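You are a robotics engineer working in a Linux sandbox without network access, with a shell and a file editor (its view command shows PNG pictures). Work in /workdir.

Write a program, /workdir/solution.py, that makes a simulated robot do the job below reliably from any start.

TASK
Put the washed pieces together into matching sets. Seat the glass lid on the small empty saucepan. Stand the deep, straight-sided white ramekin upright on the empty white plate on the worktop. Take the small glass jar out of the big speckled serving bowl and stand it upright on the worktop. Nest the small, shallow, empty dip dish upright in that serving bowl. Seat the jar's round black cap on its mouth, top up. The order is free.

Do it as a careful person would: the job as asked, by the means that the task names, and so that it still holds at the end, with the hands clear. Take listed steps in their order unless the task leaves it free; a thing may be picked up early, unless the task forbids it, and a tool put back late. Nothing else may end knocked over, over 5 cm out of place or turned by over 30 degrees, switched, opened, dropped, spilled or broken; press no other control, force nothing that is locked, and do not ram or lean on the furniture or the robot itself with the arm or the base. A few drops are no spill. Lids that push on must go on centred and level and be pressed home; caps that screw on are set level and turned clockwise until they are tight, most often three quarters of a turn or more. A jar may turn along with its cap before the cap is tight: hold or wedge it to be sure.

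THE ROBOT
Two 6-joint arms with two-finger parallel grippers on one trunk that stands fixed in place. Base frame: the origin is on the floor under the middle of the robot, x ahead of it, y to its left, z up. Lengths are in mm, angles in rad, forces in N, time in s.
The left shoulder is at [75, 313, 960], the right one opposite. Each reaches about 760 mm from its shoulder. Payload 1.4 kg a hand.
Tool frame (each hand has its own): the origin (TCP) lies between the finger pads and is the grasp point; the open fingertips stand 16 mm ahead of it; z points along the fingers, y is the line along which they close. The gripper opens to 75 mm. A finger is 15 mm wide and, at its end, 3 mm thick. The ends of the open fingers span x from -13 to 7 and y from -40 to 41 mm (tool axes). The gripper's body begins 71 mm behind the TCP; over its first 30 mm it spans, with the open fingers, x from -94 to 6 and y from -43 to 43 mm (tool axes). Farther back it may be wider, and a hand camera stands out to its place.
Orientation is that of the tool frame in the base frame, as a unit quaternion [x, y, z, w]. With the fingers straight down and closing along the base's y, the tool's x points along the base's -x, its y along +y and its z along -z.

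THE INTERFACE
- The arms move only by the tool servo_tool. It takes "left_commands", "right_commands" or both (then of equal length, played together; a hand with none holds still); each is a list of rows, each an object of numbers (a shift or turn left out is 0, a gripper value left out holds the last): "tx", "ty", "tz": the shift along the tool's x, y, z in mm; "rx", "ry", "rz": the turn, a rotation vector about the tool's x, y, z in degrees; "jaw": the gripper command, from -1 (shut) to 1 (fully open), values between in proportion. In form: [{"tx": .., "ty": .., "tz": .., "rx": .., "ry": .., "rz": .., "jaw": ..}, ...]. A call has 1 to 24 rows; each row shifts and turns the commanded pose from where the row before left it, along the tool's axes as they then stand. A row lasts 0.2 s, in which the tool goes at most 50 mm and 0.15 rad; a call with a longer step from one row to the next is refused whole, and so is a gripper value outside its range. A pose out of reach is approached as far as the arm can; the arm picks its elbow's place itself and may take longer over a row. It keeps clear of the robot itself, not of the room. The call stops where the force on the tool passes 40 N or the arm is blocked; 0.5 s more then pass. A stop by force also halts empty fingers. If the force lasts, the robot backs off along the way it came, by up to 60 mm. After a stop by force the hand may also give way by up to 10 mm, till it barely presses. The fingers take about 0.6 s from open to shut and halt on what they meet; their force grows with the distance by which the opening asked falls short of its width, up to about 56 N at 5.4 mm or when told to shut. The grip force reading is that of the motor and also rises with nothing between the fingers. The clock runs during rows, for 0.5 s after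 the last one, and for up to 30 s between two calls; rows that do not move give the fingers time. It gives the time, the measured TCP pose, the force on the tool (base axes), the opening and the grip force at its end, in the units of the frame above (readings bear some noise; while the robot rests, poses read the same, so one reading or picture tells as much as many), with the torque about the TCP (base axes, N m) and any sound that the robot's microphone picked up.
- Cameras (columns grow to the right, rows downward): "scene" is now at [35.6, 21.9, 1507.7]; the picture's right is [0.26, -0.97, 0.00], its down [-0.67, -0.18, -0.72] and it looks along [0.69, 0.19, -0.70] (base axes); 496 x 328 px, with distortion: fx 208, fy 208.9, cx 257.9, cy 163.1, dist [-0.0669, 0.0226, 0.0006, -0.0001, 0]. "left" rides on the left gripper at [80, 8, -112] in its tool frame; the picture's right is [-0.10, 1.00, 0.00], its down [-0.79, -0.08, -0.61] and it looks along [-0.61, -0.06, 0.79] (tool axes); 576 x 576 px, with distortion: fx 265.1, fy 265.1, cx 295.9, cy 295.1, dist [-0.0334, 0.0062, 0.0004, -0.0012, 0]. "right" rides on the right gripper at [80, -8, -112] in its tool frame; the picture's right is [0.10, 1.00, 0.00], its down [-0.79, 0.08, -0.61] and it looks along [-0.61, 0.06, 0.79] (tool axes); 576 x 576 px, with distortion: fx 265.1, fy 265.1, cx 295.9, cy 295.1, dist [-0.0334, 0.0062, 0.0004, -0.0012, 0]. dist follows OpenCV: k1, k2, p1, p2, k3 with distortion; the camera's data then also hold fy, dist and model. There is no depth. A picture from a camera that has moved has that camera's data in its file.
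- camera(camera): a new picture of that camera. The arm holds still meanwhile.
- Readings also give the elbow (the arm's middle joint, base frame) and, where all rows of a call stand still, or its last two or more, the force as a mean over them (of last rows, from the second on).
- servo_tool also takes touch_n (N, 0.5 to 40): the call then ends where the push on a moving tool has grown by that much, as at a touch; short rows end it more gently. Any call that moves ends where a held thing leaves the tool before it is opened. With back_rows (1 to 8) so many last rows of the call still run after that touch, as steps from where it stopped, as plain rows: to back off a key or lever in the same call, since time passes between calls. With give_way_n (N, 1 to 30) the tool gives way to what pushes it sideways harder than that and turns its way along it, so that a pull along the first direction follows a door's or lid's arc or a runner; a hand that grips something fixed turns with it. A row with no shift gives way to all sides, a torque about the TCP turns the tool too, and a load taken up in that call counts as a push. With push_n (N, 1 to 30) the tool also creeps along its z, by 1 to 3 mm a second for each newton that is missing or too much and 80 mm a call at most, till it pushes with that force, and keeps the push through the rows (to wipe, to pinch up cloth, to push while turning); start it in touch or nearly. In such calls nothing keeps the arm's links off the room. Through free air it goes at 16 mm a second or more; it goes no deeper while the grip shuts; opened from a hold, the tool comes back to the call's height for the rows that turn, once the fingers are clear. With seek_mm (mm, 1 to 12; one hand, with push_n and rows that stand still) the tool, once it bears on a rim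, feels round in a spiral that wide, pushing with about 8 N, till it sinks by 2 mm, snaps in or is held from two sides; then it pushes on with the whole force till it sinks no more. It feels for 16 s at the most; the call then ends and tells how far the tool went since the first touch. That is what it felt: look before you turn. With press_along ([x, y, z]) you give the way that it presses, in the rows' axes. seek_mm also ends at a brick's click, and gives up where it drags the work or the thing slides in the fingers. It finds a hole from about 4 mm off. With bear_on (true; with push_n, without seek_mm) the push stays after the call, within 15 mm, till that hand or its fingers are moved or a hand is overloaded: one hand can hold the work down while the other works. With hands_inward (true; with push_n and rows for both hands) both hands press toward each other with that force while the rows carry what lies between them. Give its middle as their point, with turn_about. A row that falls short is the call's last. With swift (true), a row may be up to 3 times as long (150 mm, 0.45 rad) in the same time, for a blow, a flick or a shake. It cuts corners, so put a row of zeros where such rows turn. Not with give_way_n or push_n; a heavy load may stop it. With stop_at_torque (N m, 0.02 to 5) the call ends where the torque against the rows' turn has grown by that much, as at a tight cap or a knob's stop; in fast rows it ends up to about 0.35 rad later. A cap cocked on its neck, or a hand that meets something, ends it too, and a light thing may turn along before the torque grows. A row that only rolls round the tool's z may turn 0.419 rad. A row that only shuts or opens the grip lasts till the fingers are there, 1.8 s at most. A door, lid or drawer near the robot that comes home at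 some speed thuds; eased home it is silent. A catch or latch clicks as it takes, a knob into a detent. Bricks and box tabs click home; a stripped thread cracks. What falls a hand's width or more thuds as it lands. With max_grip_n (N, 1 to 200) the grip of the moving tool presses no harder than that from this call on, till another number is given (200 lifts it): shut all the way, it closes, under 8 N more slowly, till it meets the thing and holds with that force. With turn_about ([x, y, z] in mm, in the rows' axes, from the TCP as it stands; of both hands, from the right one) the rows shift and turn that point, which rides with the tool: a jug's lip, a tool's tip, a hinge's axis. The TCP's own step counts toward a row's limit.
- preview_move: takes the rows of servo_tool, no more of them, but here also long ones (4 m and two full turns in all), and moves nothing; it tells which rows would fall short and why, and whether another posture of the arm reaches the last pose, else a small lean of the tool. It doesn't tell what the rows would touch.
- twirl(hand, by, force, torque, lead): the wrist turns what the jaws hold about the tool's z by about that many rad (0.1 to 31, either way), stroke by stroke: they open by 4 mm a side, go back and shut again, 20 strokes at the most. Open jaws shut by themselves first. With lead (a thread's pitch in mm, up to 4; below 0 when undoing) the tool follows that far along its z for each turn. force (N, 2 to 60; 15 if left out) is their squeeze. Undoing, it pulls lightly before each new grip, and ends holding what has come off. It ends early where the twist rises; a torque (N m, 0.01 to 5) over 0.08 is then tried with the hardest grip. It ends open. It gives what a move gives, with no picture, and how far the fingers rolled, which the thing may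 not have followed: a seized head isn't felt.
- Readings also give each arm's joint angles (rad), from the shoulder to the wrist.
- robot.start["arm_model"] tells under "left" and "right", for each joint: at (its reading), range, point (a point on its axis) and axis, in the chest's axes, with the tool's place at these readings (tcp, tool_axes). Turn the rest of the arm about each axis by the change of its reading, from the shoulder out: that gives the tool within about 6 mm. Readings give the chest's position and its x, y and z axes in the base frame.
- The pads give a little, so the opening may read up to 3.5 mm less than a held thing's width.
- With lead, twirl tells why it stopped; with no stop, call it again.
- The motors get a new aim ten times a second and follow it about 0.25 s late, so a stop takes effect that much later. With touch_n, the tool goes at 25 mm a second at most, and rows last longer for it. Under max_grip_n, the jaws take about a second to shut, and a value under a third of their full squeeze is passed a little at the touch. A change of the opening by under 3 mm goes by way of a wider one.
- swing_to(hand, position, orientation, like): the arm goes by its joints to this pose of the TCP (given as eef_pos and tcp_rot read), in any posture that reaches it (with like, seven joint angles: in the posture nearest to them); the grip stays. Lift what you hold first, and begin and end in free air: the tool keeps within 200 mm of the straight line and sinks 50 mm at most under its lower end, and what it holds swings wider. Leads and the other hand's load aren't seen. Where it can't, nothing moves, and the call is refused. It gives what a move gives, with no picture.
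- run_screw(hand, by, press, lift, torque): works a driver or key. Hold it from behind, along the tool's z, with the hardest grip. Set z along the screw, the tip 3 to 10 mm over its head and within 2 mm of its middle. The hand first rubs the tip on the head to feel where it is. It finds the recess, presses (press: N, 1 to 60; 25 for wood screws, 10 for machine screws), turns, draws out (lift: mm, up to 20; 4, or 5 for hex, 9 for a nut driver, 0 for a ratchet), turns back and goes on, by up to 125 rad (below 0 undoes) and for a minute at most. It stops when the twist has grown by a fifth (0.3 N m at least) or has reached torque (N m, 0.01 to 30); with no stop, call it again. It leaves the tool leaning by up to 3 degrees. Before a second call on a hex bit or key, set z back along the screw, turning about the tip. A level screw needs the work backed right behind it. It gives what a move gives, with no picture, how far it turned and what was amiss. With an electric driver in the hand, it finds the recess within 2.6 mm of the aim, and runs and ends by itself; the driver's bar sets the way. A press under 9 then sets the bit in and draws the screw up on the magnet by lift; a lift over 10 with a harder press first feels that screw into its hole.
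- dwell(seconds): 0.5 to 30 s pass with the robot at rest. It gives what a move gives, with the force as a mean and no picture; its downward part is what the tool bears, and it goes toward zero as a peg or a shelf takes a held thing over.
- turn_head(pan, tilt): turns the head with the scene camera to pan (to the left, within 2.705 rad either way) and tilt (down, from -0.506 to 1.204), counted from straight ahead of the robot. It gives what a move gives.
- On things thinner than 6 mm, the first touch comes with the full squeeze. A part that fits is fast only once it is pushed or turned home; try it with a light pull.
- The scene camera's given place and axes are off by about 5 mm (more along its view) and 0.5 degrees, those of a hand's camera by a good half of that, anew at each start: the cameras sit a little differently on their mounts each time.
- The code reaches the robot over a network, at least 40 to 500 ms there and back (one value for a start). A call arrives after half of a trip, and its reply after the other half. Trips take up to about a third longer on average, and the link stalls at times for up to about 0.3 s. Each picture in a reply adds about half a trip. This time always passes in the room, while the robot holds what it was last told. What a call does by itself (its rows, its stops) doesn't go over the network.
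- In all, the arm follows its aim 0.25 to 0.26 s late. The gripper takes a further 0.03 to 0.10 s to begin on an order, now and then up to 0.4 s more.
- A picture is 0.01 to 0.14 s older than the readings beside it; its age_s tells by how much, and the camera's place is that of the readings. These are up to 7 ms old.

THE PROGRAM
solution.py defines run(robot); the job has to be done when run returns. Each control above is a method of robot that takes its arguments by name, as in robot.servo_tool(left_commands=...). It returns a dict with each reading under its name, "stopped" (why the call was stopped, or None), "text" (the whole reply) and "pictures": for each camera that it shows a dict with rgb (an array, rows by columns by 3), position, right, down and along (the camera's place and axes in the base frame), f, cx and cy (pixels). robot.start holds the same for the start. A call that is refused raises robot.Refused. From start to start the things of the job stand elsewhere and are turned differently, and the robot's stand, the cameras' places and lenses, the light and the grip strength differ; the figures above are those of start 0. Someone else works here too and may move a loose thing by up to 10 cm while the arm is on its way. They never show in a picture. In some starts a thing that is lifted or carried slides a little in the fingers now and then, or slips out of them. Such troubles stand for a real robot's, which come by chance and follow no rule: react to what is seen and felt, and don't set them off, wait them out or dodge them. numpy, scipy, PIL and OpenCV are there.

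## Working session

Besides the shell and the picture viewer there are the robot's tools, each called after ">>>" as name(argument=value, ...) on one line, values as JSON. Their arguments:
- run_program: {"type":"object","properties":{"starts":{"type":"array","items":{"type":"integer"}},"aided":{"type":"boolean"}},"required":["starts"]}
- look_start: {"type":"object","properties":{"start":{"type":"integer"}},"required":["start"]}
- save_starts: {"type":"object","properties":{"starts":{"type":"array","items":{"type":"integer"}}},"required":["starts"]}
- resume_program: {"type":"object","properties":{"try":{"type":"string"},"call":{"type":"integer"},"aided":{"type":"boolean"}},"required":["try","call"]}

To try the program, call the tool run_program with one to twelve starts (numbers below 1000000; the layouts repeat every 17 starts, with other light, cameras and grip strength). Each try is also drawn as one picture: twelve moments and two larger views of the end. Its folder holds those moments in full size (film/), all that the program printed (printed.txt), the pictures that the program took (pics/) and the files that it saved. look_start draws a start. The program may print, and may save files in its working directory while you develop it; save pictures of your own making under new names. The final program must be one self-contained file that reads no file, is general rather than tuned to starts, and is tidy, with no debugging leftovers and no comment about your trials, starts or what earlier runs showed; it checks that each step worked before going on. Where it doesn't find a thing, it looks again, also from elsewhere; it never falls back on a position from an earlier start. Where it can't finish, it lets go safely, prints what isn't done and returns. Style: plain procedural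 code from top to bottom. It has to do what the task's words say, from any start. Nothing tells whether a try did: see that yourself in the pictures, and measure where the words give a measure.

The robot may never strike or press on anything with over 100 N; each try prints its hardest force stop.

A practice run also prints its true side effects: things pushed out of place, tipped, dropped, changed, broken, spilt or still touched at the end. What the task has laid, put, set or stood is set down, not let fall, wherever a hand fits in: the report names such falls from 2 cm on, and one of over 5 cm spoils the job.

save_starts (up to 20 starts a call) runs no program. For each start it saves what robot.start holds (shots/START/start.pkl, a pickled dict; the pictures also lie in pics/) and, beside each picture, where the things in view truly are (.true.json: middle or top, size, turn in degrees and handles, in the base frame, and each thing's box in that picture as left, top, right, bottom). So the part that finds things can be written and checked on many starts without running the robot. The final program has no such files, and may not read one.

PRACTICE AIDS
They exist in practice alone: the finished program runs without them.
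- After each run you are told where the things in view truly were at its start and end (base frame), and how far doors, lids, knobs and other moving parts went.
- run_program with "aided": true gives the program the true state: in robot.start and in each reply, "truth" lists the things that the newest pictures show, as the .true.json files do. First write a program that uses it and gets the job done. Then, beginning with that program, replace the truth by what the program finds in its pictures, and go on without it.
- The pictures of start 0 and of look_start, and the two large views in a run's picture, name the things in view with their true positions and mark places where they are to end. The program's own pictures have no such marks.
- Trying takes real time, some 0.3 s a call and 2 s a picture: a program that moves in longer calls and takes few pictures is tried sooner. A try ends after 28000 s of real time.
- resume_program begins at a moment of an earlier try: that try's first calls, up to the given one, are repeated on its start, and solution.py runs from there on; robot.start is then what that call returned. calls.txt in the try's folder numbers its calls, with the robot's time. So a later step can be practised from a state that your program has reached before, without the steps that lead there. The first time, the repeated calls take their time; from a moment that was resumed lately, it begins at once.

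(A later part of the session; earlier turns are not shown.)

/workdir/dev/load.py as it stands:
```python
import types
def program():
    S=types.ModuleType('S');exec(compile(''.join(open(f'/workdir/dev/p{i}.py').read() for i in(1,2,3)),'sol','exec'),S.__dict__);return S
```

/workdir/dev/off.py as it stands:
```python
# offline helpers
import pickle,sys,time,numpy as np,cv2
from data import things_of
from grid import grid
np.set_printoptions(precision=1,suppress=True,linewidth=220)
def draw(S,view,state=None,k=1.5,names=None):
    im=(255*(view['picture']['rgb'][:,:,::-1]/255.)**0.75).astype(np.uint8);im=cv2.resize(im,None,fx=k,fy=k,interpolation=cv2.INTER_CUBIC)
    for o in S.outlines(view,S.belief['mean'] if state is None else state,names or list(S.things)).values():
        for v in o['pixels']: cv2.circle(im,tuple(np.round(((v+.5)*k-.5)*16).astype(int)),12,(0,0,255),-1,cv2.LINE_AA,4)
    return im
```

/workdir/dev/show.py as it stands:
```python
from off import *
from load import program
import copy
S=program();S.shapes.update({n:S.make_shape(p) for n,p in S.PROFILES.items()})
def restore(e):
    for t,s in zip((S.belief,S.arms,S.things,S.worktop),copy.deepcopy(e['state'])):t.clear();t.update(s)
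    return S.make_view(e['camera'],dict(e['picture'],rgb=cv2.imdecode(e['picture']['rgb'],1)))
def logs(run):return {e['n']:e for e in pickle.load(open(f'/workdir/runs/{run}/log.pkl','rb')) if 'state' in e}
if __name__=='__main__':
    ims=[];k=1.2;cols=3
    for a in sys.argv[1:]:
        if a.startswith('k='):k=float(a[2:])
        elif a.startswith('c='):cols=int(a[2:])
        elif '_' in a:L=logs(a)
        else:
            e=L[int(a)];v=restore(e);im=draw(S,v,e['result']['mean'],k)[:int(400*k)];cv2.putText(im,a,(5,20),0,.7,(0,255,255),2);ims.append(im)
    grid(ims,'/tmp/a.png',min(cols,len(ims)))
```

```bash
cd /workdir/runs; cat 009_start1/dev.txt | cut -c1-200 | sed -n '11,200p'
```

```text
      dish [431.1 -297.3 900.0] tilt 0.0 err [-1.9 0.7 0.0] tt 0
m5 t19 l pick_up/travel/follow [421 195 1037] short[-1.0 -0.5 2.6] F[2 -2 3] o75.0/0
L6 le pick_up/look d[1.7 -0.8 -1.9][1.2 -1.5 1.7] bow 0.65/92 pla 0.65/119 pan 0.61/149 lid* 0.73/330 jar 0.54/26 cap 0.78/43
      lid [469.0 199.9 900.0] tilt 0.0 err [-1.0 -0.1 0.0] tt 0
m7 t22 l pick_up/travel/follow [464 201 993] short[-0.5 0.0 -0.2] F[3 -1 1] o75.0/0
m8 t24 l pick_up/go_straight/follow [465 203 980] short[0.4 1.9 -1.4] F[0 -1 2] o75.0/0
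L9 le pick_up/look d[2.6 0.2 1.7][-0.3 0.1 -0.0] bow 0.64/66 pla 0.67/143 pan 0.58/80 lid* 0.70/338 jar 0.61/14 cap 0.79/25
      lid [469.8 199.6 900.0] tilt 0.0 err [-0.2 -0.4 -0.0] tt 0
m10 t26 l pick_up/settle/go_straight/follow [466 200 983] short[0.3 -1.1 1.4] F[4 0 1] o75.0/0
m11 t29 l pick_up/go_straight/follow [465 202 950] short[-0.8 1.8 -1.8] F[0 -0 1] o75.0/0
L12 le pick_up/look d[-0.4 -0.8 -0.0][0.1 0.1 0.0] bow 0.76/69 pla 0.71/122 pan 0.56/54 lid* 0.66/405 cap 0.81/30
      lid [469.9 198.7 899.9] tilt 0.0 err [-0.1 -1.3 -0.1] tt 0
m13 t32 l pick_up/settle/go_straight/follow [467 198 952] short[1.4 -1.9 -0.1] F[-2 2 -1] o75.0/0
m14 t33 l pick_up/settle/go_straight/follow [467 200 957] short[1.2 0.6 4.6] F[1 -2 -1] o75.0/0
m15 t35 l pick_up/settle/go_straight/follow [463 199 948] short[-2.8 -0.4 -3.7] F[-1 0 2] o75.0/0
m16 t37 l pick_up/settle/go_straight/follow [466 202 951] short[0.3 2.4 -1.2] F[-4 0 -0] o75.0/0
m17 t40 l pick_up [466 201 951] short[0.2 1.4 -1.0] F[-4 0 0] o40.0/59
m18 t42 l pick_up/go_straight/follow [466 201 988] short[0.2 0.0 1.6] F[1 -1 -5] o40.0/59
L19 le pick_up/look d[-0.0 -1.2 -0.3][0.2 0.1 0.1] bow 0.67/69 pla 0.65/49 pan 0.58/41 lid* 0.65/400 jar 0.61/14 cap 0.82/16
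      lid [469.9 201.1 934.4] tilt 0.7 err [0.2 -1.2 -0.6] tt 0
m20 t47 l set_down/travel/follow [666 196 1084] short[-1.8 -2.4 1.5] F[-7 1 -6] o40.0/58
L21 le set_down/look d[0.2 -0.1 0.3][-0.1 0.1 0.0] pla 0.19/19 pan* 0.72/62 lid* 0.62/397
      lid [670.9 194.4 1033.5] tilt 0.3 err [-1.1 -2.4 -2.5] tt 0
      pan [674.8 197.2 900.0] tilt 0.0 err [-2.6 -1.8 -2.2] tt 0
m22 t51 l set_down/go_straight/follow [672 197 1047] short[1.8 -1.3 -6.7] F[8 -2 -1] o40.0/59
m23 t52 l set_down/settle/go_straight/follow [671 199 1053] short[0.1 1.5 -0.8] F[8 -1 0] o40.0/59
L24 le set_down/look d[-1.2 0.3 0.1][0.1 0.1 0.1] pla 0.34/14 pan* 0.61/121 lid* 0.64/397
      lid [674.4 197.4 1001.3] tilt 0.2 err [-0.5 -3.6 0.3] tt 0
      pan [675.0 195.1 900.0] tilt 0.0 err [-2.5 -3.9 -2.2] tt 0
m25 t56 l set_down/lower/go_straight/follow [671 196 1040] short[0.7 -0.0 11.0] F[7 -0 0] o40.0/59
L26 le set_down/look d[-1.6 0.1 0.1][0.0 0.1 -0.1] pla 0.29/19 pan 0.73/67 lid* 0.68/363
      lid [676.5 193.5 988.1] tilt 1.3 err [-1.1 -4.4 0.1] tt 1
m27 t60 l set_down/let_go [670 194 1038] short[-0.1 1.4 9.1] F[-3 1 -1] o40.0/58
m28 t62 l set_down/let_go [670 194 1038] short[-0.1 1.4 9.1] F[-4 1 -2] o75.0/0
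m29 t64 l set_down/let_go/follow [673 193 1079] short[2.8 -1.3 2.5] F[-13 2 -7] o75.0/0
L30 le set_down/look d[0.1 0.2 0.6][-0.0 -0.0 -0.0] pla 0.13/11 lid* 0.74/317
      lid [675.5 193.5 984.6] tilt 0.4 err [-0.3 -4.3 -2.4] tt 0
m31 t70 l park/travel/follow [231 556 1078] short[1.2 -3.5 -1.6] F[0 -1 -2] o75.0/0
L32 sc search_scene d[-0.1 0.4 0.0][0.1 0.1 0.1] bow 0.74/96 pla 0.71/36 pan 0.54/20 lid 0.59/101 jar 0.55/32 cap 0.81/12 ram 0.64/62 dis 0.69/45
      bowl [629.1 -225.4 900.1] tilt 0.1 err [-0.9 -0.4 0.6] tt 0
      plate [630.0 -6.0 900.1] tilt 0.0 err [0.0 -1.0 0.1] tt 0
      pan [674.6 195.9 900.0] tilt 0.0 err [-2.8 -3.2 -2.1] tt 0
      lid [675.1 194.7 984.8] tilt 0.5 err [-0.7 -3.1 -2.2] tt 0
      jar [629.8 -225.1 907.0] tilt 0.0 err [-0.2 -0.1 0.0] tt 0
      cap [450.0 37.9 899.9] tilt 0.0 err [-0.0 -2.1 0.2] tt 0
      ramekin [436.1 -141.6 900.0] tilt 0.0 err [2.1 -1.6 -0.0] tt 0
      dish [431.6 -296.7 900.0] tilt 0.0 err [-1.4 1.3 0.0] tt 0
L32 sc search_scene d[-0.1 0.4 0.0][0.1 0.1 0.1] bow 0.74/96 pla 0.71/36 pan 0.54/20 lid 0.59/101 jar 0.55/32 cap 0.81/12 ram 0.64/62 dis 0.69/45
      bowl [629.1 -225.4 900.1] tilt 0.1 err [-0.9 -0.4 0.6] tt 0
      plate [630.0 -6.0 900.1] tilt 0.0 err [0.0 -1.0 0.1] tt 0
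      pan [674.6 195.9 900.0] tilt 0.0 err [-2.8 -3.2 -2.1] tt 0
      lid [675.1 194.7 984.8] tilt 0.5 err [-0.7 -3.1 -2.2] tt 0
      jar [629.8 -225.1 907.0] tilt 0.0 err [-0.2 -0.1 0.0] tt 0
      cap [450.0 37.9 899.9] tilt 0.0 err [-0.0 -2.1 0.2] tt 0
      ramekin [436.1 -141.6 900.0] tilt 0.0 err [2.1 -1.6 -0.0] tt 0
      dish [431.6 -296.7 900.0] tilt 0.0 err [-1.4 1.3 0.0] tt 0
m34 t79 r pick_up/travel/follow [402 -152 1022] short[-4.6 1.9 -1.1] F[2 2 2] o75.0/0
L35 ri pick_up/look d[-5.1 -5.7 -1.7][2.6 1.2 1.6] bow 0.68/178 pla 0.66/109 pan 0.74/33 lid 0.41/13 jar 0.64/27 cap 0.81/28 ram* 0.66/208 dis 0.79/87
      ramekin [433.0 -140.1 900.0] tilt 0.0 err [-1.0 -0.1 0.0] tt 0
m36 t82 r pick_up/travel/follow [411 -107 981] short[0.5 -2.0 -0.8] F[1 -1 2] o40.0/0
m37 t84 r pick_up/go_straight/follow [411 -105 969] short[0.4 0.7 -1.5] F[-0 -2 2] o40.0/0
L38 ri pick_up/look d[-1.3 0.1 -1.0][-0.2 -0.1 -0.2] bow 0.74/76 pla 0.68/60 pan 0.68/32 lid 0.62/47 jar 0.77/13 cap 0.82/34 ram* 0.65/263
      ramekin [431.5 -140.8 900.0] tilt 0.0 err [-2.5 -0.8 0.0] tt 0
m39 t87 r pick_up/settle/go_straight/follow [409 -106 972] short[0.4 0.4 2.0] F[3 1 1] o40.0/0
m40 t89 r pick_up/go_straight/follow [407 -106 938] short[-1.0 0.3 0.5] F[-1 1 2] o40.0/0
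L41 ri pick_up/look d[-0.7 -0.1 -0.2][0.0 -0.1 0.1] bow 0.67/69 pla 0.75/15 pan 0.63/22 lid 0.61/45 cap 0.82/33 ram* 0.69/198
      ramekin [431.9 -140.8 900.1] tilt 0.0 err [-2.1 -0.8 0.1] tt 0
m42 t93 r pick_up [410 -106 939] short[0.8 0.1 1.8] F[-1 1 2] o7.8/59
m43 t95 r pick_up/go_straight/follow [406 -109 967] short[-3.6 -3.2 -6.7] F[1 0 -4] o7.4/58
L44 ri pick_up/look d[0.2 -0.6 -1.0][0.0 -0.1 0.1] bow 0.71/67 pan 0.68/23 lid 0.58/3 jar 0.82/17 cap 0.82/34 ram* 0.74/189
      ramekin [428.6 -139.4 926.2] tilt 4.2 err [-2.6 -1.8 0.1] tt 4
m45 t100 r set_down/travel/follow [592 17 983] short[-1.8 2.2 -7.9] F[-2 -1 -4] o7.4/59
L46 ri set_down/look d[0.8 -0.0 -0.5][-0.0 0.1 0.4] pla* 0.83/93 pan 0.50/38 lid 0.55/27 ram* 0.76/189
      ramekin [623.4 -4.1 945.1] tilt 1.3 err [-1.1 2.1 1.1] tt 1
      plate [630.3 -1.1 900.1] tilt 0.0 err [0.3 3.9 0.1] tt 0
m47 t103 r set_down/go_straight/follow [595 20 963] short[-1.0 -0.0 0.9] F[9 5 1] o7.4/59
L48 ri set_down/look d[-0.4 0.6 -0.5][-0.0 0.0 0.0] pla* 0.82/101 pan 0.62/33 lid 0.55/6 ram* 0.75/190
      ramekin [629.5 -1.6 925.7] tilt 0.3 err [-1.6 0.5 0.7] tt 0
      plate [629.2 -2.4 900.1] tilt 0.0 err [-0.8 2.6 0.1] tt 0
m49 t106 r set_down/lower/go_straight/follow [599 20 945] short[3.6 1.0 7.9] F[9 6 -0] o7.4/59
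L50 ri set_down/look d[-0.7 0.3 0.1][0.0 -0.1 0.0] pla 0.80/108 pan 0.67/25 ram* 0.73/187
      ramekin [634.5 -0.7 907.8] tilt 0.8 err [-1.7 1.1 0.8] tt 1
m51 t109 r set_down/let_go [597 18 944] short[0.3 0.8 6.7] F[-8 -4 -2] o7.4/59
m52 t111 r set_down/let_go [598 19 943] short[2.4 0.5 5.6] F[-2 -0 -1] o40.3/0
m53 t114 r set_down/let_go/follow [599 20 991] short[1.0 0.5 5.0] F[-6 -3 -2] o40.3/0
L54 ri set_down/look d[-0.7 0.5 -0.5][-0.1 0.1 0.0] pla 0.80/93 pan 0.61/47 lid 0.70/75 ram* 0.66/261
      ramekin [632.9 -1.9 907.2] tilt 0.4 err [-1.0 1.2 1.2] tt 0
m56 t122 r park/travel/follow [231 -561 1079] short[1.2 -0.7 -0.6] F[3 -2 4] o75.0/0
L57 sc search_scene d[-0.1 0.4 -0.1][0.0 -0.0 -0.0] bow 0.75/96 pla 0.67/36 pan 0.55/20 lid 0.59/101 jar 0.54/32 cap 0.82/12 ram 0.55/49 dis 0.70/46
      bowl [629.2 -225.6 900.2] tilt 0.1 err [-0.8 -0.7 0.7] tt 0
      plate [629.9 -3.1 900.2] tilt 0.0 err [-0.1 1.9 0.2] tt 0
      pan [674.3 196.1 899.9] tilt 0.0 err [-3.1 -2.9 -2.3] tt 0
      lid [674.5 195.8 985.4] tilt 0.5 err [-1.4 -2.0 -1.6] tt 0
      jar [630.4 -225.7 906.9] tilt 0.0 err [0.4 -0.8 -0.1] tt 0
      cap [449.1 39.9 900.1] tilt 0.0 err [-0.9 -0.1 0.3] tt 0
      ramekin [633.1 -2.6 907.2] tilt 0.4 err [-0.8 0.4 1.2] tt 0
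      dish [431.2 -297.8 899.9] tilt 0.0 err [-1.8 0.2 -0.1] tt 0
L57 sc search_scene d[-0.1 0.4 -0.1][0.0 -0.0 -0.0] bow 0.75/96 pla 0.67/36 pan 0.55/20 lid 0.59/101 jar 0.54/32 cap 0.82/12 ram 0.55/49 dis 0.70/46
      bowl [629.2 -225.6 900.2] tilt 0.1 err [-0.8 -0.7 0.7] tt 0
      plate [629.9 -3.1 900.2] tilt 0.0 err [-0.1 1.9 0.2] tt 0
      pan [674.3 196.1 899.9] tilt 0.0 err [-3.1 -2.9 -2.3] tt 0
      lid [674.5 195.8 985.4] tilt 0.5 err [-1.4 -2.0 -1.6] tt 0
      jar [630.4 -225.7 906.9] tilt 0.0 err [0.4 -0.8 -0.1] tt 0
      cap [449.1 39.9 900.1] tilt 0.0 err [-0.9 -0.1 0.3] tt 0
      ramekin [633.1 -2.6 907.2] tilt 0.4 err [-0.8 0.4 1.2] tt 0
      dish [431.2 -297.8 899.9] tilt 0.0 err [-1.8 0.2 -0.1] tt 0
m58 t128 r pick_up/travel/follow [590 -234 1077] short[0.1 -2.9 4.4] F[-2 1 -0] o75.0/0
L59 ri pick_up/look d[2.6 2.9 0.6][0.4 0.1 -0.0] bow 0.65/301 pla 0.68/24 pan 0.66/17 lid 0.55/33 jar* 0.71/133 ram 0.68/92
      jar [629.1 -225.4 906.8] tilt 0.0 err [-1.0 -0.4 -0.2] tt 0
m60 t131 r pick_up/travel/follow [624 -225 1028] short[-0.6 2.1 -3.0] F[-9 -2 -4] o75.0/0
m61 t133 r pick_up/go_straight/follow [625 -225 1016] short[-2.0 0.5 -2.1] F[8 2 4] o75.0/0
L62 ri pick_up/look d[0.3 -0.3 0.8][-0.1 0.1 -0.1] bow 0.62/332 pan 0.80/12 lid 0.66/10 jar* 0.62/170 ram 0.77/54
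      jar [628.6 -225.3 906.8] tilt 0.0 err [-1.4 -0.3 -0.2] tt 0
m63 t137 r pick_up/go_straight/follow [629 -225 954] short[2.3 0.6 -1.8] F[9 1 2] o75.0/0
L64 ri pick_up/look d[-0.1 1.4 1.1][-0.0 -0.0 -0.0] bow 0.65/235 jar* 0.71/81
      jar [629.2 -224.8 906.8] tilt 0.0 err [-0.8 0.2 -0.2] tt 0
m65 t139 r pick_up/settle/go_straight/follow [628 -226 957] short[0.6 0.1 1.0] F[7 2 2] o75.0/0
m66 t142 r pick_up [628 -226 956] short[0.7 0.1 0.5] F[7 2 1] o58.4/59
m67 t144 r pick_up/go_straight/follow [626 -227 995] short[-2.0 -1.4 3.6] F[-8 -2 -4] o58.4/59
L68 ri pick_up/look d[-0.4 0.2 0.3][-0.0 -0.0 0.0] bow 0.60/333 pan 0.73/9 lid 0.60/3 jar* 0.73/147 ram 0.75/26
      jar [628.0 -226.6 945.5] tilt 2.8 err [-1.9 -0.4 -0.6] tt 0
m69 t149 r set_down/travel/follow [429 -109 994] short[-0.3 1.4 -0.9] F[4 2 -0] o58.2/58
L70 ri set_down/look d[-1.0 -2.1 -0.6][0.1 0.1 -0.1] bow 0.72/148 pan 0.74/14 jar* 0.74/147 cap 0.82/37
      jar [426.1 -112.4 941.8] tilt 1.1 err [-2.1 -0.1 -0.2] tt 3
m71 t152 r set_down/go_straight/follow [414 -126 965] short[-0.4 -0.5 0.3] F[3 4 0] o58.2/59
L72 ri set_down/look d[-0.2 0.2 0.2][0.1 0.0 0.0] bow 0.74/127 lid 0.62/8 jar* 0.77/147 cap 0.83/32
      jar [413.5 -127.6 916.5] tilt 1.1 err [-2.3 0.2 0.5] tt 2
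m73 t156 r set_down/lower/go_straight/follow [420 -124 948] short[5.3 1.6 8.4] F[1 1 3] o58.2/59
L74 ri set_down/look d[-0.5 0.6 0.4][0.0 -0.0 -0.0] bow 0.69/65 lid 0.64/9 jar* 0.79/143 cap 0.82/35
      jar [421.0 -124.0 900.1] tilt 1.5 err [-2.9 -0.5 0.0] tt 0
m75 t159 r set_down/let_go [420 -124 949] short[4.9 1.8 8.3] F[-1 -0 -1] o58.2/59
m76 t161 r set_down/let_go [420 -124 949] short[4.9 1.8 8.3] F[1 0 -0] o75.0/0
m77 t164 r set_down/let_go/follow [420 -124 1022] short[-0.3 -0.2 -0.3] F[-1 -1 -2] o75.0/0
L78 ri set_down/look d[-0.0 -0.5 -0.7][-0.2 -0.2 -0.1] bow 0.71/173 pla 0.71/54 pan 0.73/35 lid 0.57/31 jar* 0.74/181 cap 0.83/32 ram 0.73/87 dis 0.72/18
      jar [420.8 -123.9 899.3] tilt 0.3 err [-2.1 -0.0 -0.7] tt 0
m79 t169 r park/travel/follow [229 -558 1083] short[-0.7 2.2 2.9] F[1 0 -2] o75.0/0
L80 sc search_scene d[0.1 0.3 -0.2][0.0 -0.0 0.0] bow 0.72/96 pla 0.67/36 pan 0.54/20 lid 0.58/101 jar 0.68/37 cap 0.81/12 ram 0.55/49 dis 0.70/46
      bowl [627.2 -225.9 900.3] tilt 0.1 err [-2.8 -1.0 0.8] tt 0
      plate [628.8 -4.2 900.2] tilt 0.0 err [-1.2 0.8 0.2] tt 0
      pan [673.8 195.8 899.9] tilt 0.0 err [-3.6 -3.2 -2.3] tt 0
      lid [674.2 195.9 985.7] tilt 0.5 err [-1.7 -1.9 -1.3] tt 0
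      jar [420.9 -123.9 899.3] tilt 0.4 err [-1.9 -0.0 -0.7] tt 0
      cap [448.5 40.7 900.1] tilt 0.0 err [-1.5 0.7 0.3] tt 0
      ramekin [631.9 -3.4 906.8] tilt 0.3 err [-1.9 -0.4 0.8] tt 0
      dish [429.3 -297.4 899.9] tilt 0.0 err [-3.7 0.6 -0.1] tt 0
L80 sc search_scene d[0.1 0.3 -0.2][0.0 -0.0 0.0] bow 0.72/96 pla 0.67/36 pan 0.54/20 lid 0.58/101 jar 0.68/37 cap 0.81/12 ram 0.55/49 dis 0.70/46
      bowl [627.2 -225.9 900.3] tilt 0.1 err [-2.8 -1.0 0.8] tt 0
      plate [628.8 -4.2 900.2] tilt 0.0 err [-1.2 0.8 0.2] tt 0
      pan [673.8 195.8 899.9] tilt 0.0 err [-3.6 -3.2 -2.3] tt 0
      lid [674.2 195.9 985.7] tilt 0.5 err [-1.7 -1.9 -1.3] tt 0
      jar [420.9 -123.9 899.3] tilt 0.4 err [-1.9 -0.0 -0.7] tt 0
      cap [448.5 40.7 900.1] tilt 0.0 err [-1.5 0.7 0.3] tt 0
      ramekin [631.9 -3.4 906.8] tilt 0.3 err [-1.9 -0.4 0.8] tt 0
      dish [429.3 -297.4 899.9] tilt 0.0 err [-3.7 0.6 -0.1] tt 0
m81 t175 r pick_up/travel/follow [407 -303 1014] short[-0.3 0.3 1.0] F[0 -1 2] o75.0/0
L82 ri pick_up/look d[2.4 0.5 0.4][-0.7 -0.1 0.4] bow 0.74/146 pla 0.72/47 pan 0.63/29 lid 0.55/49 jar 0.70/117 cap 0.84/12 ram 0.75/24 dis* 0.77/176
      dish [429.3 -298.9 899.9] tilt 0.0 err [-3.7 -0.9 -0.1] tt 0
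m83 t179 r pick_up/travel/follow [426 -260 963] short[-0.7 0.2 -5.4] F[3 -0 2] o28.5/0
m84 t181 r pick_up/go_straight/follow [427 -260 958] short[0.8 -0.8 2.0] F[4 0 1] o28.5/0
L85 ri pick_up/look d[0.5 0.5 0.5][0.5 0.1 -0.0] bow 0.77/46 pla 0.69/63 pan 0.64/12 lid 0.73/24 jar 0.70/90 ram 0.74/59 dis* 0.78/211
      dish [428.2 -298.6 900.0] tilt 0.0 err [-4.8 -0.6 -0.0] tt 0
m86 t184 r pick_up/go_straight/follow [425 -260 932] short[-0.3 -0.4 0.6] F[0 -1 2] o28.5/0
L87 ri pick_up/look d[0.0 0.1 -0.0][0.1 -0.0 -0.0] bow 0.64/10 pla 0.71/61 lid 0.73/8 jar 0.72/77 ram 0.77/52 dis* 0.73/193
      dish [427.6 -298.8 899.9] tilt 0.0 err [-5.4 -0.8 -0.1] tt 0
m88 t188 r pick_up [430 -263 941] short[4.8 -2.4 9.6] F[-3 0 4] o3.5/59
m89 t190 r pick_up/go_straight/follow [425 -262 964] short[-5.4 1.5 -12.0] F[1 -0 -3] o3.5/59
L90 ri pick_up/look d[-0.2 -0.0 -0.1][0.0 -0.0 0.0] bow 0.70/50 pla 0.71/62 pan 0.57/13 lid 0.68/30 jar 0.70/90 ram 0.76/60 dis* 0.59/174
      dish [430.7 -296.8 921.2] tilt 9.5 err [-3.1 -1.2 -2.0] tt 12
m91 t195 r set_down/travel/follow [611 -201 983] short[-0.7 0.2 -5.5] F[3 1 -1] o3.5/59
L92 ri set_down/look d[0.2 1.4 1.1][0.2 0.1 0.1] bow* 0.62/325 pla 0.80/21 pan 0.79/12 lid 0.67/39 ram 0.74/114 dis* 0.68/173
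      dish [631.0 -234.9 947.4] tilt 3.2 err [-1.2 -0.3 -0.6] tt 4
      bowl [626.6 -225.3 900.3] tilt 0.1 err [-3.4 -0.4 0.8] tt 0
m93 t198 r set_down/go_straight/follow [612 -199 961] short[0.5 1.4 3.3] F[7 1 0] o3.4/59
L94 ri set_down/look d[0.1 -0.8 0.3][0.0 0.0 0.1] bow* 0.67/317 pla 0.67/37 lid 0.65/32 ram 0.77/79 dis* 0.72/133
      dish [633.2 -234.1 925.9] tilt 1.0 err [-2.8 -0.4 -0.1] tt 2
      bowl [626.2 -225.5 900.3] tilt 0.1 err [-3.8 -0.6 0.8] tt 0
m95 t203 r set_down/lower/go_straight/follow [616 -201 938] short[4.8 -0.1 6.0] F[5 0 3] o3.4/59
L96 ri set_down/look d[-0.1 1.5 0.9][-0.2 0.0 0.0] bow 0.69/88 pla 0.73/45 lid 0.68/32 ram 0.76/45
      dish [639.0 -235.0 906.5] tilt 1.8 err [-2.4 -0.0 -1.5] tt 2
```

View /workdir/runs/009_start1/film.png

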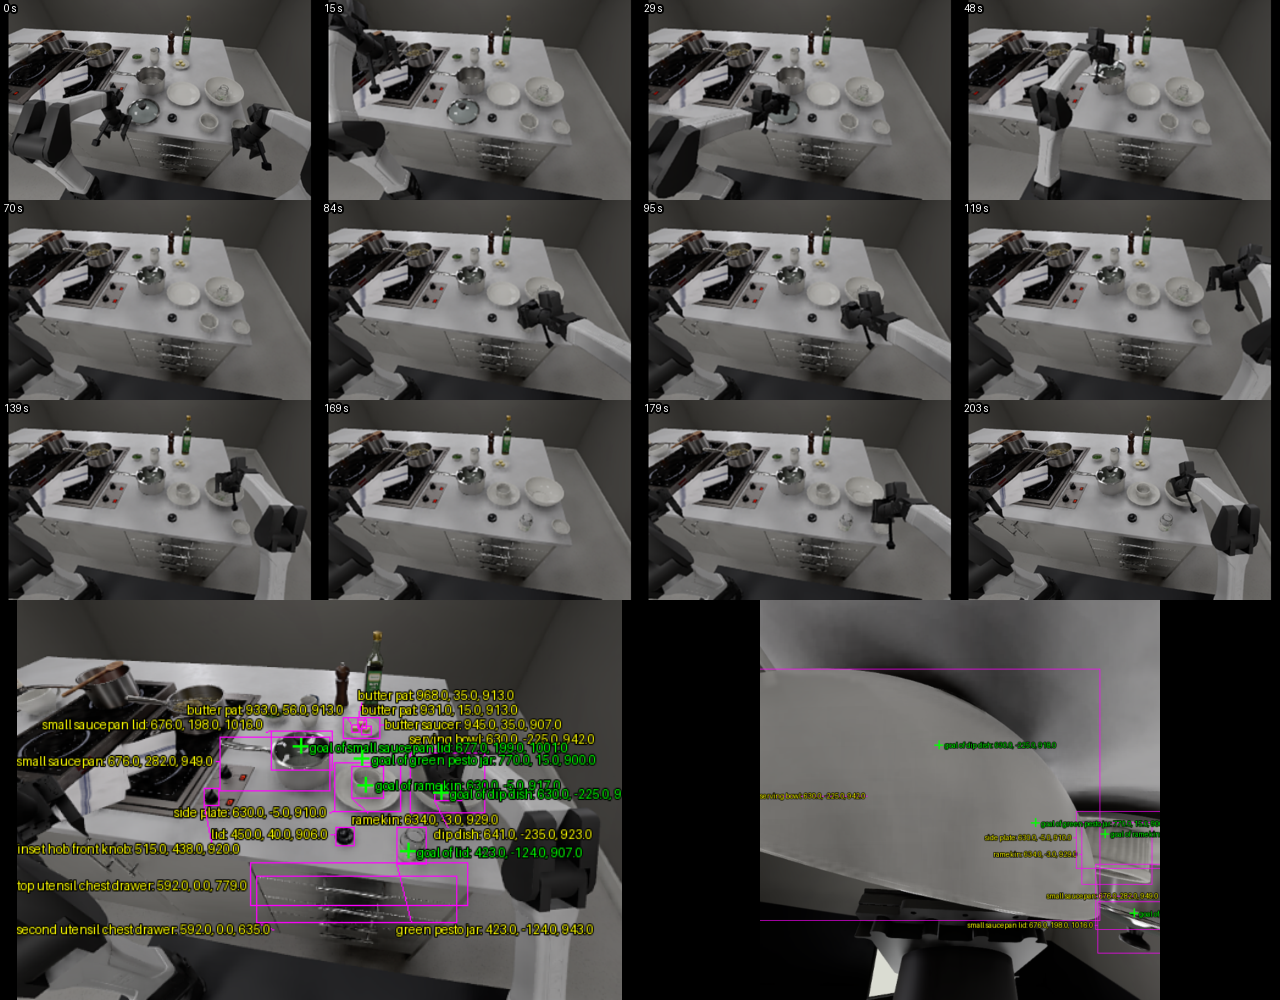

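```bash
cd /workdir/dev; cat > lg.sh <<'EOF'
#!/bin/bash
# lg.sh run first last : the log between two call numbers, compact
awk -v a=${2:-0} -v b=${3:-9999} '/^[mL][0-9]/{n=substr($1,2)+0; sc=($2=="sc")} n>=a&&n<=b&&!(sc&&/^ +[a-z]+ \[/)' /workdir/runs/$1/dev.txt | sed -e 's#/follow##; s#go_straight#go#; s#/look##; s#^      #  #' | cut -c1-190
EOF
chmod +x lg.sh; ./lg.sh 009_start15 55; echo; ./lg.sh 009_start3 72
```

```text
m55 t120 r pick_up/travel [625 -176 1030] short[-0.4 -0.5 0.2] F[-6 -1 -1] o75.1/0
m56 t122 r pick_up/go [629 -175 1016] short[0.1 0.1 -2.2] F[1 0 -0] o75.1/0
L57 ri pick_up d[-1.9 -0.2 -1.0][0.0 0.5 -0.1] bow 0.63/340 pan 0.71/10 lid 0.56/29 jar* 0.62/169 ram 0.68/37
  jar [631.0 -173.8 906.9] tilt 0.0 err [1.0 1.1 -0.1] tt 0
m58 t125 r pick_up/go [631 -175 955] short[0.8 -1.5 0.4] F[6 1 0] o75.1/0
L59 ri pick_up d[0.3 -1.0 -0.6][0.1 0.0 0.1] bow 0.68/108 pla 0.78/8
  jar [630.9 -173.8 906.9] tilt 0.0 err [0.9 1.1 -0.1] tt 0
m60 t131 r park/travel [231 -560 1078] short[0.6 0.5 -1.5] F[2 -1 1] o75.1/0
L61 sc search_scene d[0.1 0.4 0.1][0.0 -0.0 0.0] bow 0.77/106 pla 0.72/41 pan 0.57/25 lid 0.61/107 cap 0.83/13 ram 0.58/48 dis 0.77/52
L61 sc search_scene d[0.1 0.5 0.1][0.0 -0.0 0.0] bow 0.77/106 pla 0.72/41 pan 0.57/25 lid 0.61/107 cap 0.83/13 ram 0.58/48 dis 0.77/52 jar 0.64/34
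m62 t137 r pick_up/travel [595 -195 1072] short[-1.0 -1.3 2.3] F[-6 -2 -3] o75.1/0
L63 ri pick_up d[-0.6 0.5 0.4][-0.0 0.3 0.0] bow 0.61/309 pla 0.47/14 pan 0.57/12 lid 0.53/38 ram 0.68/72 jar* 0.64/142
  jar [627.6 -187.5 907.2] tilt 0.0 err [2.6 0.5 0.2] tt 0
m64 t140 r pick_up/travel [626 -187 1029] short[-0.5 1.1 -2.0] F[-0 -1 1] o75.1/0
m65 t142 r pick_up/go [628 -188 1016] short[2.0 -0.3 -2.6] F[6 2 2] o75.1/0
L66 ri pick_up d[-0.4 -0.7 -0.3][-0.0 0.1 0.0] bow 0.61/338 pan 0.70/9 lid 0.53/15 ram 0.65/22 jar* 0.61/173
  jar [627.0 -187.5 907.2] tilt 0.0 err [2.0 0.5 0.2] tt 0
m67 t144 r pick_up/settle/go [626 -189 1019] short[0.3 -1.9 0.5] F[7 1 2] o75.1/0
m68 t147 r pick_up/go [625 -187 957] short[-0.7 1.1 1.7] F[5 1 1] o75.1/0
L69 ri pick_up d[-0.2 -0.5 -0.0][0.0 -0.0 -0.1] bow 0.65/129
  jar [627.0 -187.5 907.2] tilt 0.0 err [2.0 0.5 0.2] tt 0
m70 t153 r park/travel [231 -558 1081] short[0.8 2.0 0.7] F[1 -3 2] o75.1/0
L71 sc search_scene d[0.1 0.3 0.0][0.0 -0.0 0.0] bow 0.77/106 pla 0.71/41 pan 0.56/22 lid 0.62/106 cap 0.83/13 ram 0.58/50 dis 0.77/52
L71 sc search_scene d[0.1 0.4 0.0][0.0 -0.0 0.0] bow 0.77/106 pla 0.71/41 pan 0.56/22 lid 0.62/106 cap 0.83/13 ram 0.58/50 dis 0.77/52 jar 0.65/34
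L72 sc search_scene d[0.1 0.4 0.0][0.0 -0.0 0.0] bow 0.77/106 pla 0.72/41 pan 0.56/23 lid 0.61/106 cap 0.83/13 ram 0.58/50 dis 0.78/52 jar 0.64/35
L72 sc search_scene d[0.1 0.4 0.0][0.0 -0.0 0.0] bow 0.77/106 pla 0.72/41 pan 0.56/23 lid 0.61/106 cap 0.83/13 ram 0.58/50 dis 0.78/52 jar 0.64/35
L73 sc search_scene d[0.1 0.3 -0.0][0.0 -0.0 0.0] bow 0.77/106 pla 0.73/41 pan 0.55/23 lid 0.61/106 cap 0.83/13 ram 0.59/50 dis 0.78/52 jar 0.64/35
L73 sc search_scene d[0.1 0.3 -0.0][0.0 -0.0 0.0] bow 0.77/106 pla 0.73/41 pan 0.55/23 lid 0.61/106 cap 0.83/13 ram 0.59/50 dis 0.78/52 jar 0.64/35
m75 t165 r pick_up/travel [425 66 988] short[2.2 -1.1 -1.2] F[4 3 2] o75.1/0
L76 ri pick_up d[4.2 1.0 -1.8][-0.3 0.3 0.2] pla 0.65/124 pan 0.56/49 lid 0.53/87 cap* 0.78/52 ram 0.73/107
  cap [448.4 89.1 899.7] tilt 0.0 err [-1.6 -0.9 -0.0] tt 0
m77 t168 r pick_up/travel [446 84 951] short[1.0 -1.9 1.2] F[-4 -3 -1] o75.1/0
m78 t170 r pick_up/go [444 87 939] short[-1.3 0.6 1.3] F[-1 -1 1] o75.1/0
L79 ri pick_up d[0.7 -1.1 0.5][0.2 0.1 0.2] pla 0.64/95 pan 0.61/48 lid 0.61/62 cap* 0.80/60 ram 0.72/85
  cap [449.3 89.2 899.7] tilt 0.0 err [-0.7 -0.8 -0.0] tt 0
m80 t172 r pick_up/settle/go [447 85 936] short[1.0 -1.0 -0.9] F[1 1 0] o75.1/0
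m81 t174 r pick_up/go [445 88 918] short[-1.1 1.8 2.2] F[0 0 2] o75.1/0
L82 ri pick_up d[0.9 -0.3 -0.5][0.0 0.0 0.0] pla 0.59/72 pan 0.67/48 lid 0.68/28 cap* 0.79/59 ram 0.78/44
  cap [449.4 89.7 899.8] tilt 0.0 err [-0.6 -0.3 0.0] tt 0
m83 t177 r pick_up/settle/go [446 88 915] short[-0.5 1.1 -0.7] F[0 3 2] o75.1/0
m84 t179 r pick_up [446 89 915] short[0.1 2.2 -1.0] F[-2 0 1] o49.1/58
m85 t182 r pick_up/go [448 86 945] short[1.4 -2.9 -5.2] F[0 -0 -2] o49.1/58
L86 ri pick_up d[-0.3 0.4 0.3][0.2 -0.0 -0.1] pla 0.68/126 pan 0.55/29 lid 0.61/46 cap* 0.83/44 ram 0.68/117
  cap [450.1 87.9 928.8] tilt 1.3 err [0.2 -0.1 -1.0] tt 1
m87 t187 r set_down/travel [623 -190 1046] short[0.5 -1.9 1.7] F[-5 -1 -3] o49.1/58
L88 ri set_down d[-1.7 -0.6 0.1][-0.0 0.0 -0.3] bow 0.64/273 pan 0.76/11 lid 0.61/19 cap* 0.82/44 ram 0.67/46 jar* 0.62/167
  cap [628.3 -193.0 1030.5] tilt 1.8 err [5.1 2.1 -0.2] tt 1
  jar [629.0 -186.1 907.3] tilt 0.0 err [4.0 1.9 0.3] tt 0
m89 t191 r set_down/go [624 -185 1023] short[-2.0 2.1 8.1] F[-1 0 -0] o49.1/57
m90 t192 r set_down/settle/go [629 -187 1010] short[2.6 -0.1 -4.9] F[-6 -1 -3] o49.1/58
m91 t194 r set_down/settle/go [627 -187 1010] short[1.1 0.3 -5.0] F[7 2 1] o49.1/58
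m92 t196 r set_down/settle/go [624 -187 1018] short[-2.1 -0.3 3.5] F[5 2 2] o49.1/58
m93 t198 r set_down/settle/go [627 -187 1020] short[1.0 0.0 5.1] F[-1 -0 0] o49.1/58
L94 ri set_down d[-0.8 0.7 -0.0][-0.2 -0.0 0.1] bow 0.62/290 pan 0.79/10 lid 0.54/16 cap* 0.81/44 ram 0.66/28 jar* 0.58/163
  cap [630.7 -186.7 1005.6] tilt 0.7 err [4.7 2.3 -1.1] tt 0
  jar [627.8 -186.2 907.3] tilt 0.0 err [2.8 1.8 0.3] tt 0
m95 t200 r set_down/go [623 -187 1013] short[-2.0 0.3 -2.3] F[-3 0 -2] o49.1/58
m96 t202 r set_down/settle/go [627 -188 1019] short[2.5 -0.5 3.8] F[0 1 -1] o49.1/58
m97 t204 r set_down/settle/go [623 -187 1010] short[-1.6 0.1 -5.3] F[-4 -0 -1] o49.1/59
m98 t206 r set_down/settle/go [624 -188 1011] short[-0.8 -0.8 -3.8] F[-5 -1 -3] o49.1/57
m99 t207 r set_down/settle/go [625 -187 1014] short[0.2 -0.3 -1.0] F[6 2 2] o49.1/58
L100 ri set_down d[0.4 -0.7 -0.1][0.1 -0.0 0.0] bow 0.57/333 pan 0.66/9 lid 0.50/19 cap* 0.83/44 ram 0.67/25 jar* 0.62/149
  cap [627.7 -186.5 997.2] tilt 0.6 err [3.7 1.5 -0.6] tt 1
  jar [626.7 -186.6 907.2] tilt 0.0 err [1.8 1.4 0.2] tt 0
m101 t210 r set_down/go [625 -188 1014] short[1.3 -0.3 -1.2] F[4 0 1] o49.1/57
m102 t211 r set_down/settle/go [623 -188 1017] short[-0.9 0.1 1.4] F[6 0 1] o49.1/58
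m103 t213 r set_down/settle/go [623 -187 1020] short[-0.6 0.3 4.4] F[-6 -0 -3] o49.1/58
L104 ri set_down d[-0.4 0.7 -0.2][-0.0 -0.0 0.0] bow 0.57/338 pan 0.81/9 lid 0.54/19 cap* 0.80/44 ram 0.66/29 jar* 0.61/157
  cap [626.1 -186.9 1004.7] tilt 0.5 err [4.1 2.1 -1.1] tt 1
  jar [626.3 -186.8 907.2] tilt 0.0 err [1.4 1.2 0.2] tt 0
m105 t217 r set_down/lower/go [624 -187 1002] short[1.2 0.0 11.6] F[6 1 6] o49.1/58
L106 ri set_down d[-0.0 0.1 0.5][-0.0 0.0 0.1] bow 0.63/345 pan 0.73/8 lid 0.52/16 cap* 0.82/44 ram 0.76/9 jar 0.57/111
  cap [628.3 -186.5 985.8] tilt 1.0 err [4.2 1.5 -0.9] tt 1
m107 t220 r set_down/let_go [625 -187 1002] short[1.8 -1.6 11.8] F[0 -0 1] o49.1/58
m108 t222 r set_down/let_go [625 -187 1002] short[1.7 -1.0 11.8] F[2 -0 2] o75.1/0
m109 t224 r set_down/let_go [625 -187 1032] short[-0.5 -0.1 -1.9] F[-8 -1 -4] o75.1/0
L110 ri set_down d[-0.1 0.0 -0.4][0.0 -0.0 -0.0] bow 0.65/325 pan 0.67/10 lid 0.60/18 cap* 0.78/48 ram 0.70/39 jar 0.53/137
  cap [629.7 -186.4 984.2] tilt 1.0 err [4.8 1.7 -2.6] tt 0
m111 t230 r park/travel [230 -560 1082] short[-0.1 0.2 1.8] F[2 -2 1] o75.1/0
L112 sc search_scene d[-0.0 0.2 -0.0][0.0 0.0 0.0] bow 0.76/106 pla 0.71/41 pan 0.58/19 lid 0.62/106 cap 0.81/10 ram 0.59/51 dis 0.78/52 jar 0.48/26
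L112 sc search_scene d[-0.0 0.2 -0.0][0.0 0.0 0.0] bow 0.76/106 pla 0.71/41 pan 0.58/19 lid 0.62/106 cap 0.81/10 ram 0.59/51 dis 0.78/52 jar 0.48/26

m72 t171 r set_down/lower/go [435 -264 949] short[4.5 0.7 7.9] F[2 1 6] o58.3/59
L73 ri set_down d[0.1 0.9 0.7][-0.0 0.0 0.1] bow 0.75/69 pla 0.77/50 pan 0.65/48 lid 0.61/25 jar* 0.73/148 cap 0.81/43 dis 0.78/70
  jar [437.5 -263.9 899.7] tilt 1.3 err [1.5 -0.0 -0.3] tt 0
m74 t174 r set_down/let_go [437 -264 951] short[5.0 1.1 9.0] F[0 0 -0] o58.3/58
m75 t176 r set_down/let_go [437 -264 951] short[5.0 1.1 9.0] F[0 0 0] o74.9/0
m76 t180 r set_down/let_go [436 -264 1025] short[-0.4 -0.0 0.3] F[-1 1 -2] o74.9/0
L77 ri set_down d[-0.3 -1.4 -1.0][-0.0 -0.1 0.0] bow 0.68/193 pla 0.61/73 pan 0.58/64 lid 0.51/93 jar* 0.63/176 cap 0.79/42 ram 0.70/72 dis 0.79/94
  jar [436.9 -264.1 898.3] tilt 1.1 err [1.7 -0.3 -1.7] tt 0
m78 t185 r park/travel [232 -562 1076] short[2.3 -2.3 -4.5] F[1 1 -1] o74.9/0
L79 sc search_scene d[-0.1 0.2 0.1][0.0 0.0 0.0] bow 0.72/88 pla 0.76/35 pan 0.58/30 lid 0.61/105 jar 0.65/39 cap 0.80/12 ram 0.57/49 dis 0.68/40
L79 sc search_scene d[-0.1 0.2 0.1][0.0 0.0 0.0] bow 0.72/88 pla 0.76/35 pan 0.58/30 lid 0.61/105 jar 0.65/39 cap 0.80/12 ram 0.57/49 dis 0.68/40
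m80 t190 r pick_up/travel [424 -424 1014] short[-4.1 -2.0 2.3] F[-0 0 2] o74.9/0
L81 ri pick_up d[2.9 1.4 -0.1][0.2 0.0 0.2] bow 0.70/176 pla 0.63/49 jar 0.63/61 ram 0.74/45 dis* 0.80/170
  dish [452.8 -431.4 899.7] tilt 0.0 err [-0.1 -1.4 -0.3] tt 0
m82 t194 r pick_up/travel [440 -467 968] short[1.9 -0.1 0.1] F[-0 1 2] o27.4/0
m83 t196 r pick_up/go [438 -466 956] short[0.3 0.5 -0.5] F[0 1 3] o27.4/0
L84 ri pick_up d[0.9 0.0 -0.3][0.1 -0.0 0.2] bow 0.73/153 pla 0.65/43 dis* 0.76/200
  dish [451.6 -432.2 899.7] tilt 0.0 err [-1.4 -2.2 -0.3] tt 0
m85 t200 r pick_up/go [437 -468 932] short[-0.2 -0.6 1.0] F[1 1 2] o27.4/0
L86 ri pick_up d[0.2 -0.1 0.2][-0.0 -0.0 -0.0] bow 0.66/50 pla 0.66/39 dis* 0.76/180
  dish [451.0 -432.5 899.8] tilt 0.0 err [-2.0 -2.5 -0.2] tt 0
m87 t203 r pick_up [442 -467 941] short[5.2 1.3 10.5] F[-2 2 4] o3.6/58
m88 t206 r pick_up/go [435 -468 964] short[-6.9 -1.9 -11.9] F[0 0 -3] o3.2/58
L89 ri pick_up d[0.7 -0.0 0.1][0.2 -0.1 0.1] bow 0.75/171 pla 0.66/41 dis* 0.45/178
  dish [446.1 -431.6 924.0] tilt 4.2 err [-4.8 2.3 1.9] tt 14
m90 t212 r set_down/travel [621 -414 985] short[-1.5 1.0 -6.5] F[8 -3 3] o3.2/58
L91 ri set_down d[0.3 -0.8 0.4][0.0 -0.0 -0.0] bow* 0.62/314 dis* 0.35/178
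  dish [627.1 -377.1 945.0] tilt 1.7 err [-5.5 1.1 2.0] tt 14
  bowl [627.9 -378.1 900.5] tilt 0.1 err [-2.2 -3.1 1.0] tt 0
```

```bash
cd /workdir; cat > solution.py <<'EOF'
import numpy as np
from scipy.spatial.transform import Rotation as R
def run(robot):
    def show(tag,r):
        c=robot.camera(camera='right');T={t['name']:t for t in c['truth']}
        print(tag,[(k[:5],T[k]['centre'],T[k]['yaw'],T[k].get('tilt')) for k in('lid','green pesto jar') if k in T],r['right_eef_pos'],r['right_wrist_force'],r['right_moment'],r['stopped'],[l for l in r['text'].split('\n') if 'sound' in l or 'heard' in l])
        return T
    r=robot.dwell(seconds=.5);T=show('s',r);print(T['lid'],T['green pesto jar'])
    def down(r):return R.from_quat(r['right_tcp_rot']).inv().apply([0,0,-1])
    for n in(8,20):
        r=robot.servo_tool(right_commands=[{'tx':0}]*10,push_n=n,press_along=list(down(r)));show(f'press{n}',r)
    for k in range(3):
        w=down(r)*5
        r=robot.servo_tool(right_commands=[dict(rx=w[0],ry=w[1],rz=w[2])]*4,push_n=5,press_along=list(down(r)));show('turn',r)
    w=-down(r)*5
    r=robot.servo_tool(right_commands=[dict(tx=w[0],ty=w[1],tz=w[2])]*10);show('lift',r)
EOF
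```

```text
(no output)
```

>>> resume_program(try="009_start15", call=107, aided=true)

```text
start 15: the program ran to its end; ended at 235 s after 14 calls; force stops 0; side effects: pesto jar/cap is still touched; picture: runs/010_start15/film.png
truly, at the start (base frame, mm): small saucepan lid middle [453.0, 273.0, 929.0], turned -8.0 degrees; small saucepan middle [675.0, 325.0, 949.0], turned 90.0 degrees; ramekin middle [445.0, -7.0, 923.0], turned 153.0 degrees; side plate middle [630.0, 45.0, 910.0], turned -90.0 degrees; green pesto jar middle [630.0, -175.0, 950.0], turned -90.0 degrees; right worktop top [770.0, 65.0, 900.0], turned -90.0 degrees; dip dish middle [405.0, -131.0, 915.0], turned 77.0 degrees; serving bowl middle [630.0, -175.0, 942.0], turned -90.0 degrees; lid middle [450.0, 90.0, 906.0], turned -90.0 degrees; inset hob front knob middle [515.0, 488.0, 920.0], turned to 0.0 degrees (shut 0.0, open 240.0); hob isolator switch middle [600.0, -331.0, 720.0], turned to 90.0 degrees (shut 0.0, open 90.0); inset hob rear knob middle [620.0, 488.0, 920.0], turned to 0.0 degrees (shut 0.0, open 240.0); top utensil chest drawer middle [592.0, 50.0, 779.0], slid to 0.0 (shut 0.0, open 475.0)
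truly, at the end (base frame, mm): small saucepan lid middle [675.0, 241.0, 1015.0], turned -9.0 degrees; small saucepan middle [675.0, 325.0, 949.0], turned 90.0 degrees; ramekin middle [637.0, 42.0, 929.0], turned 149.0 degrees; side plate middle [630.0, 45.0, 910.0], turned -90.0 degrees; green pesto jar middle [649.0, -183.0, 950.0], turned -74.0 degrees; right worktop top [770.0, 65.0, 900.0], turned -90.0 degrees; dip dish middle [405.0, -131.0, 915.0], turned 77.0 degrees; serving bowl middle [630.0, -175.0, 942.0], turned -90.0 degrees; lid middle [648.0, -184.0, 993.0], turned -173.0 degrees; inset hob front knob middle [515.0, 488.0, 920.0], turned to 0.0 degrees (shut 0.0, open 240.0); top utensil chest drawer middle [592.0, 50.0, 779.0], slid to 0.0 (shut 0.0, open 475.0); butter pat middle [931.0, 65.0, 913.0]; inset hob rear knob middle [620.0, 488.0, 920.0], turned to 0.0 degrees (shut 0.0, open 240.0); butter saucer middle [945.0, 85.0, 907.0], turned -90.0 degrees; butter pat middle [933.0, 106.0, 913.0]; butter pat middle [968.0, 85.0, 913.0]
truly, parts that move: inset hob front knob turns from 0 (shut) to 240 (open) degrees: 0 at the start, 0 to 0 on the way, 0 at the end; hob isolator switch turns from 0 (shut) to 90 (open) degrees: 90 at the start, 90 to 90 on the way, 90 at the end; inset hob rear knob turns from 0 (shut) to 240 (open) degrees: 0 at the start, 0 to 0 on the way, 0 at the end; top utensil chest drawer slides from 0 (shut) to 475 (open) mm: 0 at the start, 0 to 0 on the way, 0 at the end; second utensil chest drawer slides from 0 (shut) to 475 (open) mm: 0 at the start, 0 to 0 on the way, 0 at the end; third utensil chest drawer slides from 0 (shut) to 475 (open) mm: 0 at the start, 0 to 0 on the way, 0 at the end
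s [('lid', [624.0, -188.0, 993.0], -124.0, 1), ('green', [624.0, -188.0, 950.0], -70.0, 1)] [626.6, -188.5, 995.6] [-0.7, -0.4, 0.5] [0.03, 0.04, 0.0] None []
{'name': 'lid', 'centre': [624.0, -188.0, 993.0], 'size': [51.0, 51.0, 13.0], 'yaw': -124.0, 'tilt': 1, 'foot_top_z': [986.0, 1000.0]} {'name': 'green pesto jar', 'centre': [624.0, -188.0, 950.0], 'size': [60.0, 60.0, 86.0], 'yaw': -70.0, 'tilt': 1, 'foot_top_z': [907.0, 994.0]}
press8 [('lid', [626.0, -188.0, 993.0], -124.0, 0), ('green', [626.0, -188.0, 950.0], -70.0, 0)] [628.4, -188.0, 994.1] [3.7, 0.1, 6.8] [-0.07, 0.38, 0.0] None []
press20 [('lid', [648.0, -182.0, 993.0], -123.0, 0), ('green', [648.0, -183.0, 950.0], -67.0, 0)] [650.7, -183.4, 990.7] [1.9, 0.4, 12.1] [0.04, 0.39, 0.03] None []
turn [('lid', [649.0, -182.0, 993.0], -143.0, 0), ('green', [649.0, -182.0, 950.0], -71.0, 0)] [651.2, -184.4, 991.3] [-10.6, -2.7, 6.5] [-0.09, 0.07, 0.1] None []
turn [('lid', [648.0, -184.0, 993.0], -164.0, 1), ('green', [649.0, -183.0, 950.0], -73.0, 1)] [650.3, -185.4, 993.2] [-7.2, -1.7, 8.2] [-0.03, 0.12, 0.06] None []
turn [('lid', [649.0, -184.0, 993.0], -173.0, 2), ('green', [649.0, -183.0, 950.0], -74.0, 1)] [641.2, -189.3, 972.5] [-0.9, -0.8, 9.8] [0.03, 0.08, 0.05] None []
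lift [('lid', [648.0, -184.0, 993.0], -173.0, 2), ('green', [649.0, -183.0, 950.0], -74.0, 2)] [647.6, -187.4, 993.8] [-2.2, -1.5, 10.9] [0.03, 0.08, 0.05] None []
```

```bash
cd /workdir/dev; export OMP_NUM_THREADS=1; python show.py k=1.1 c=3 009_start1 87 90 94 009_start3 86 89 91
```

```text
(no output)
```

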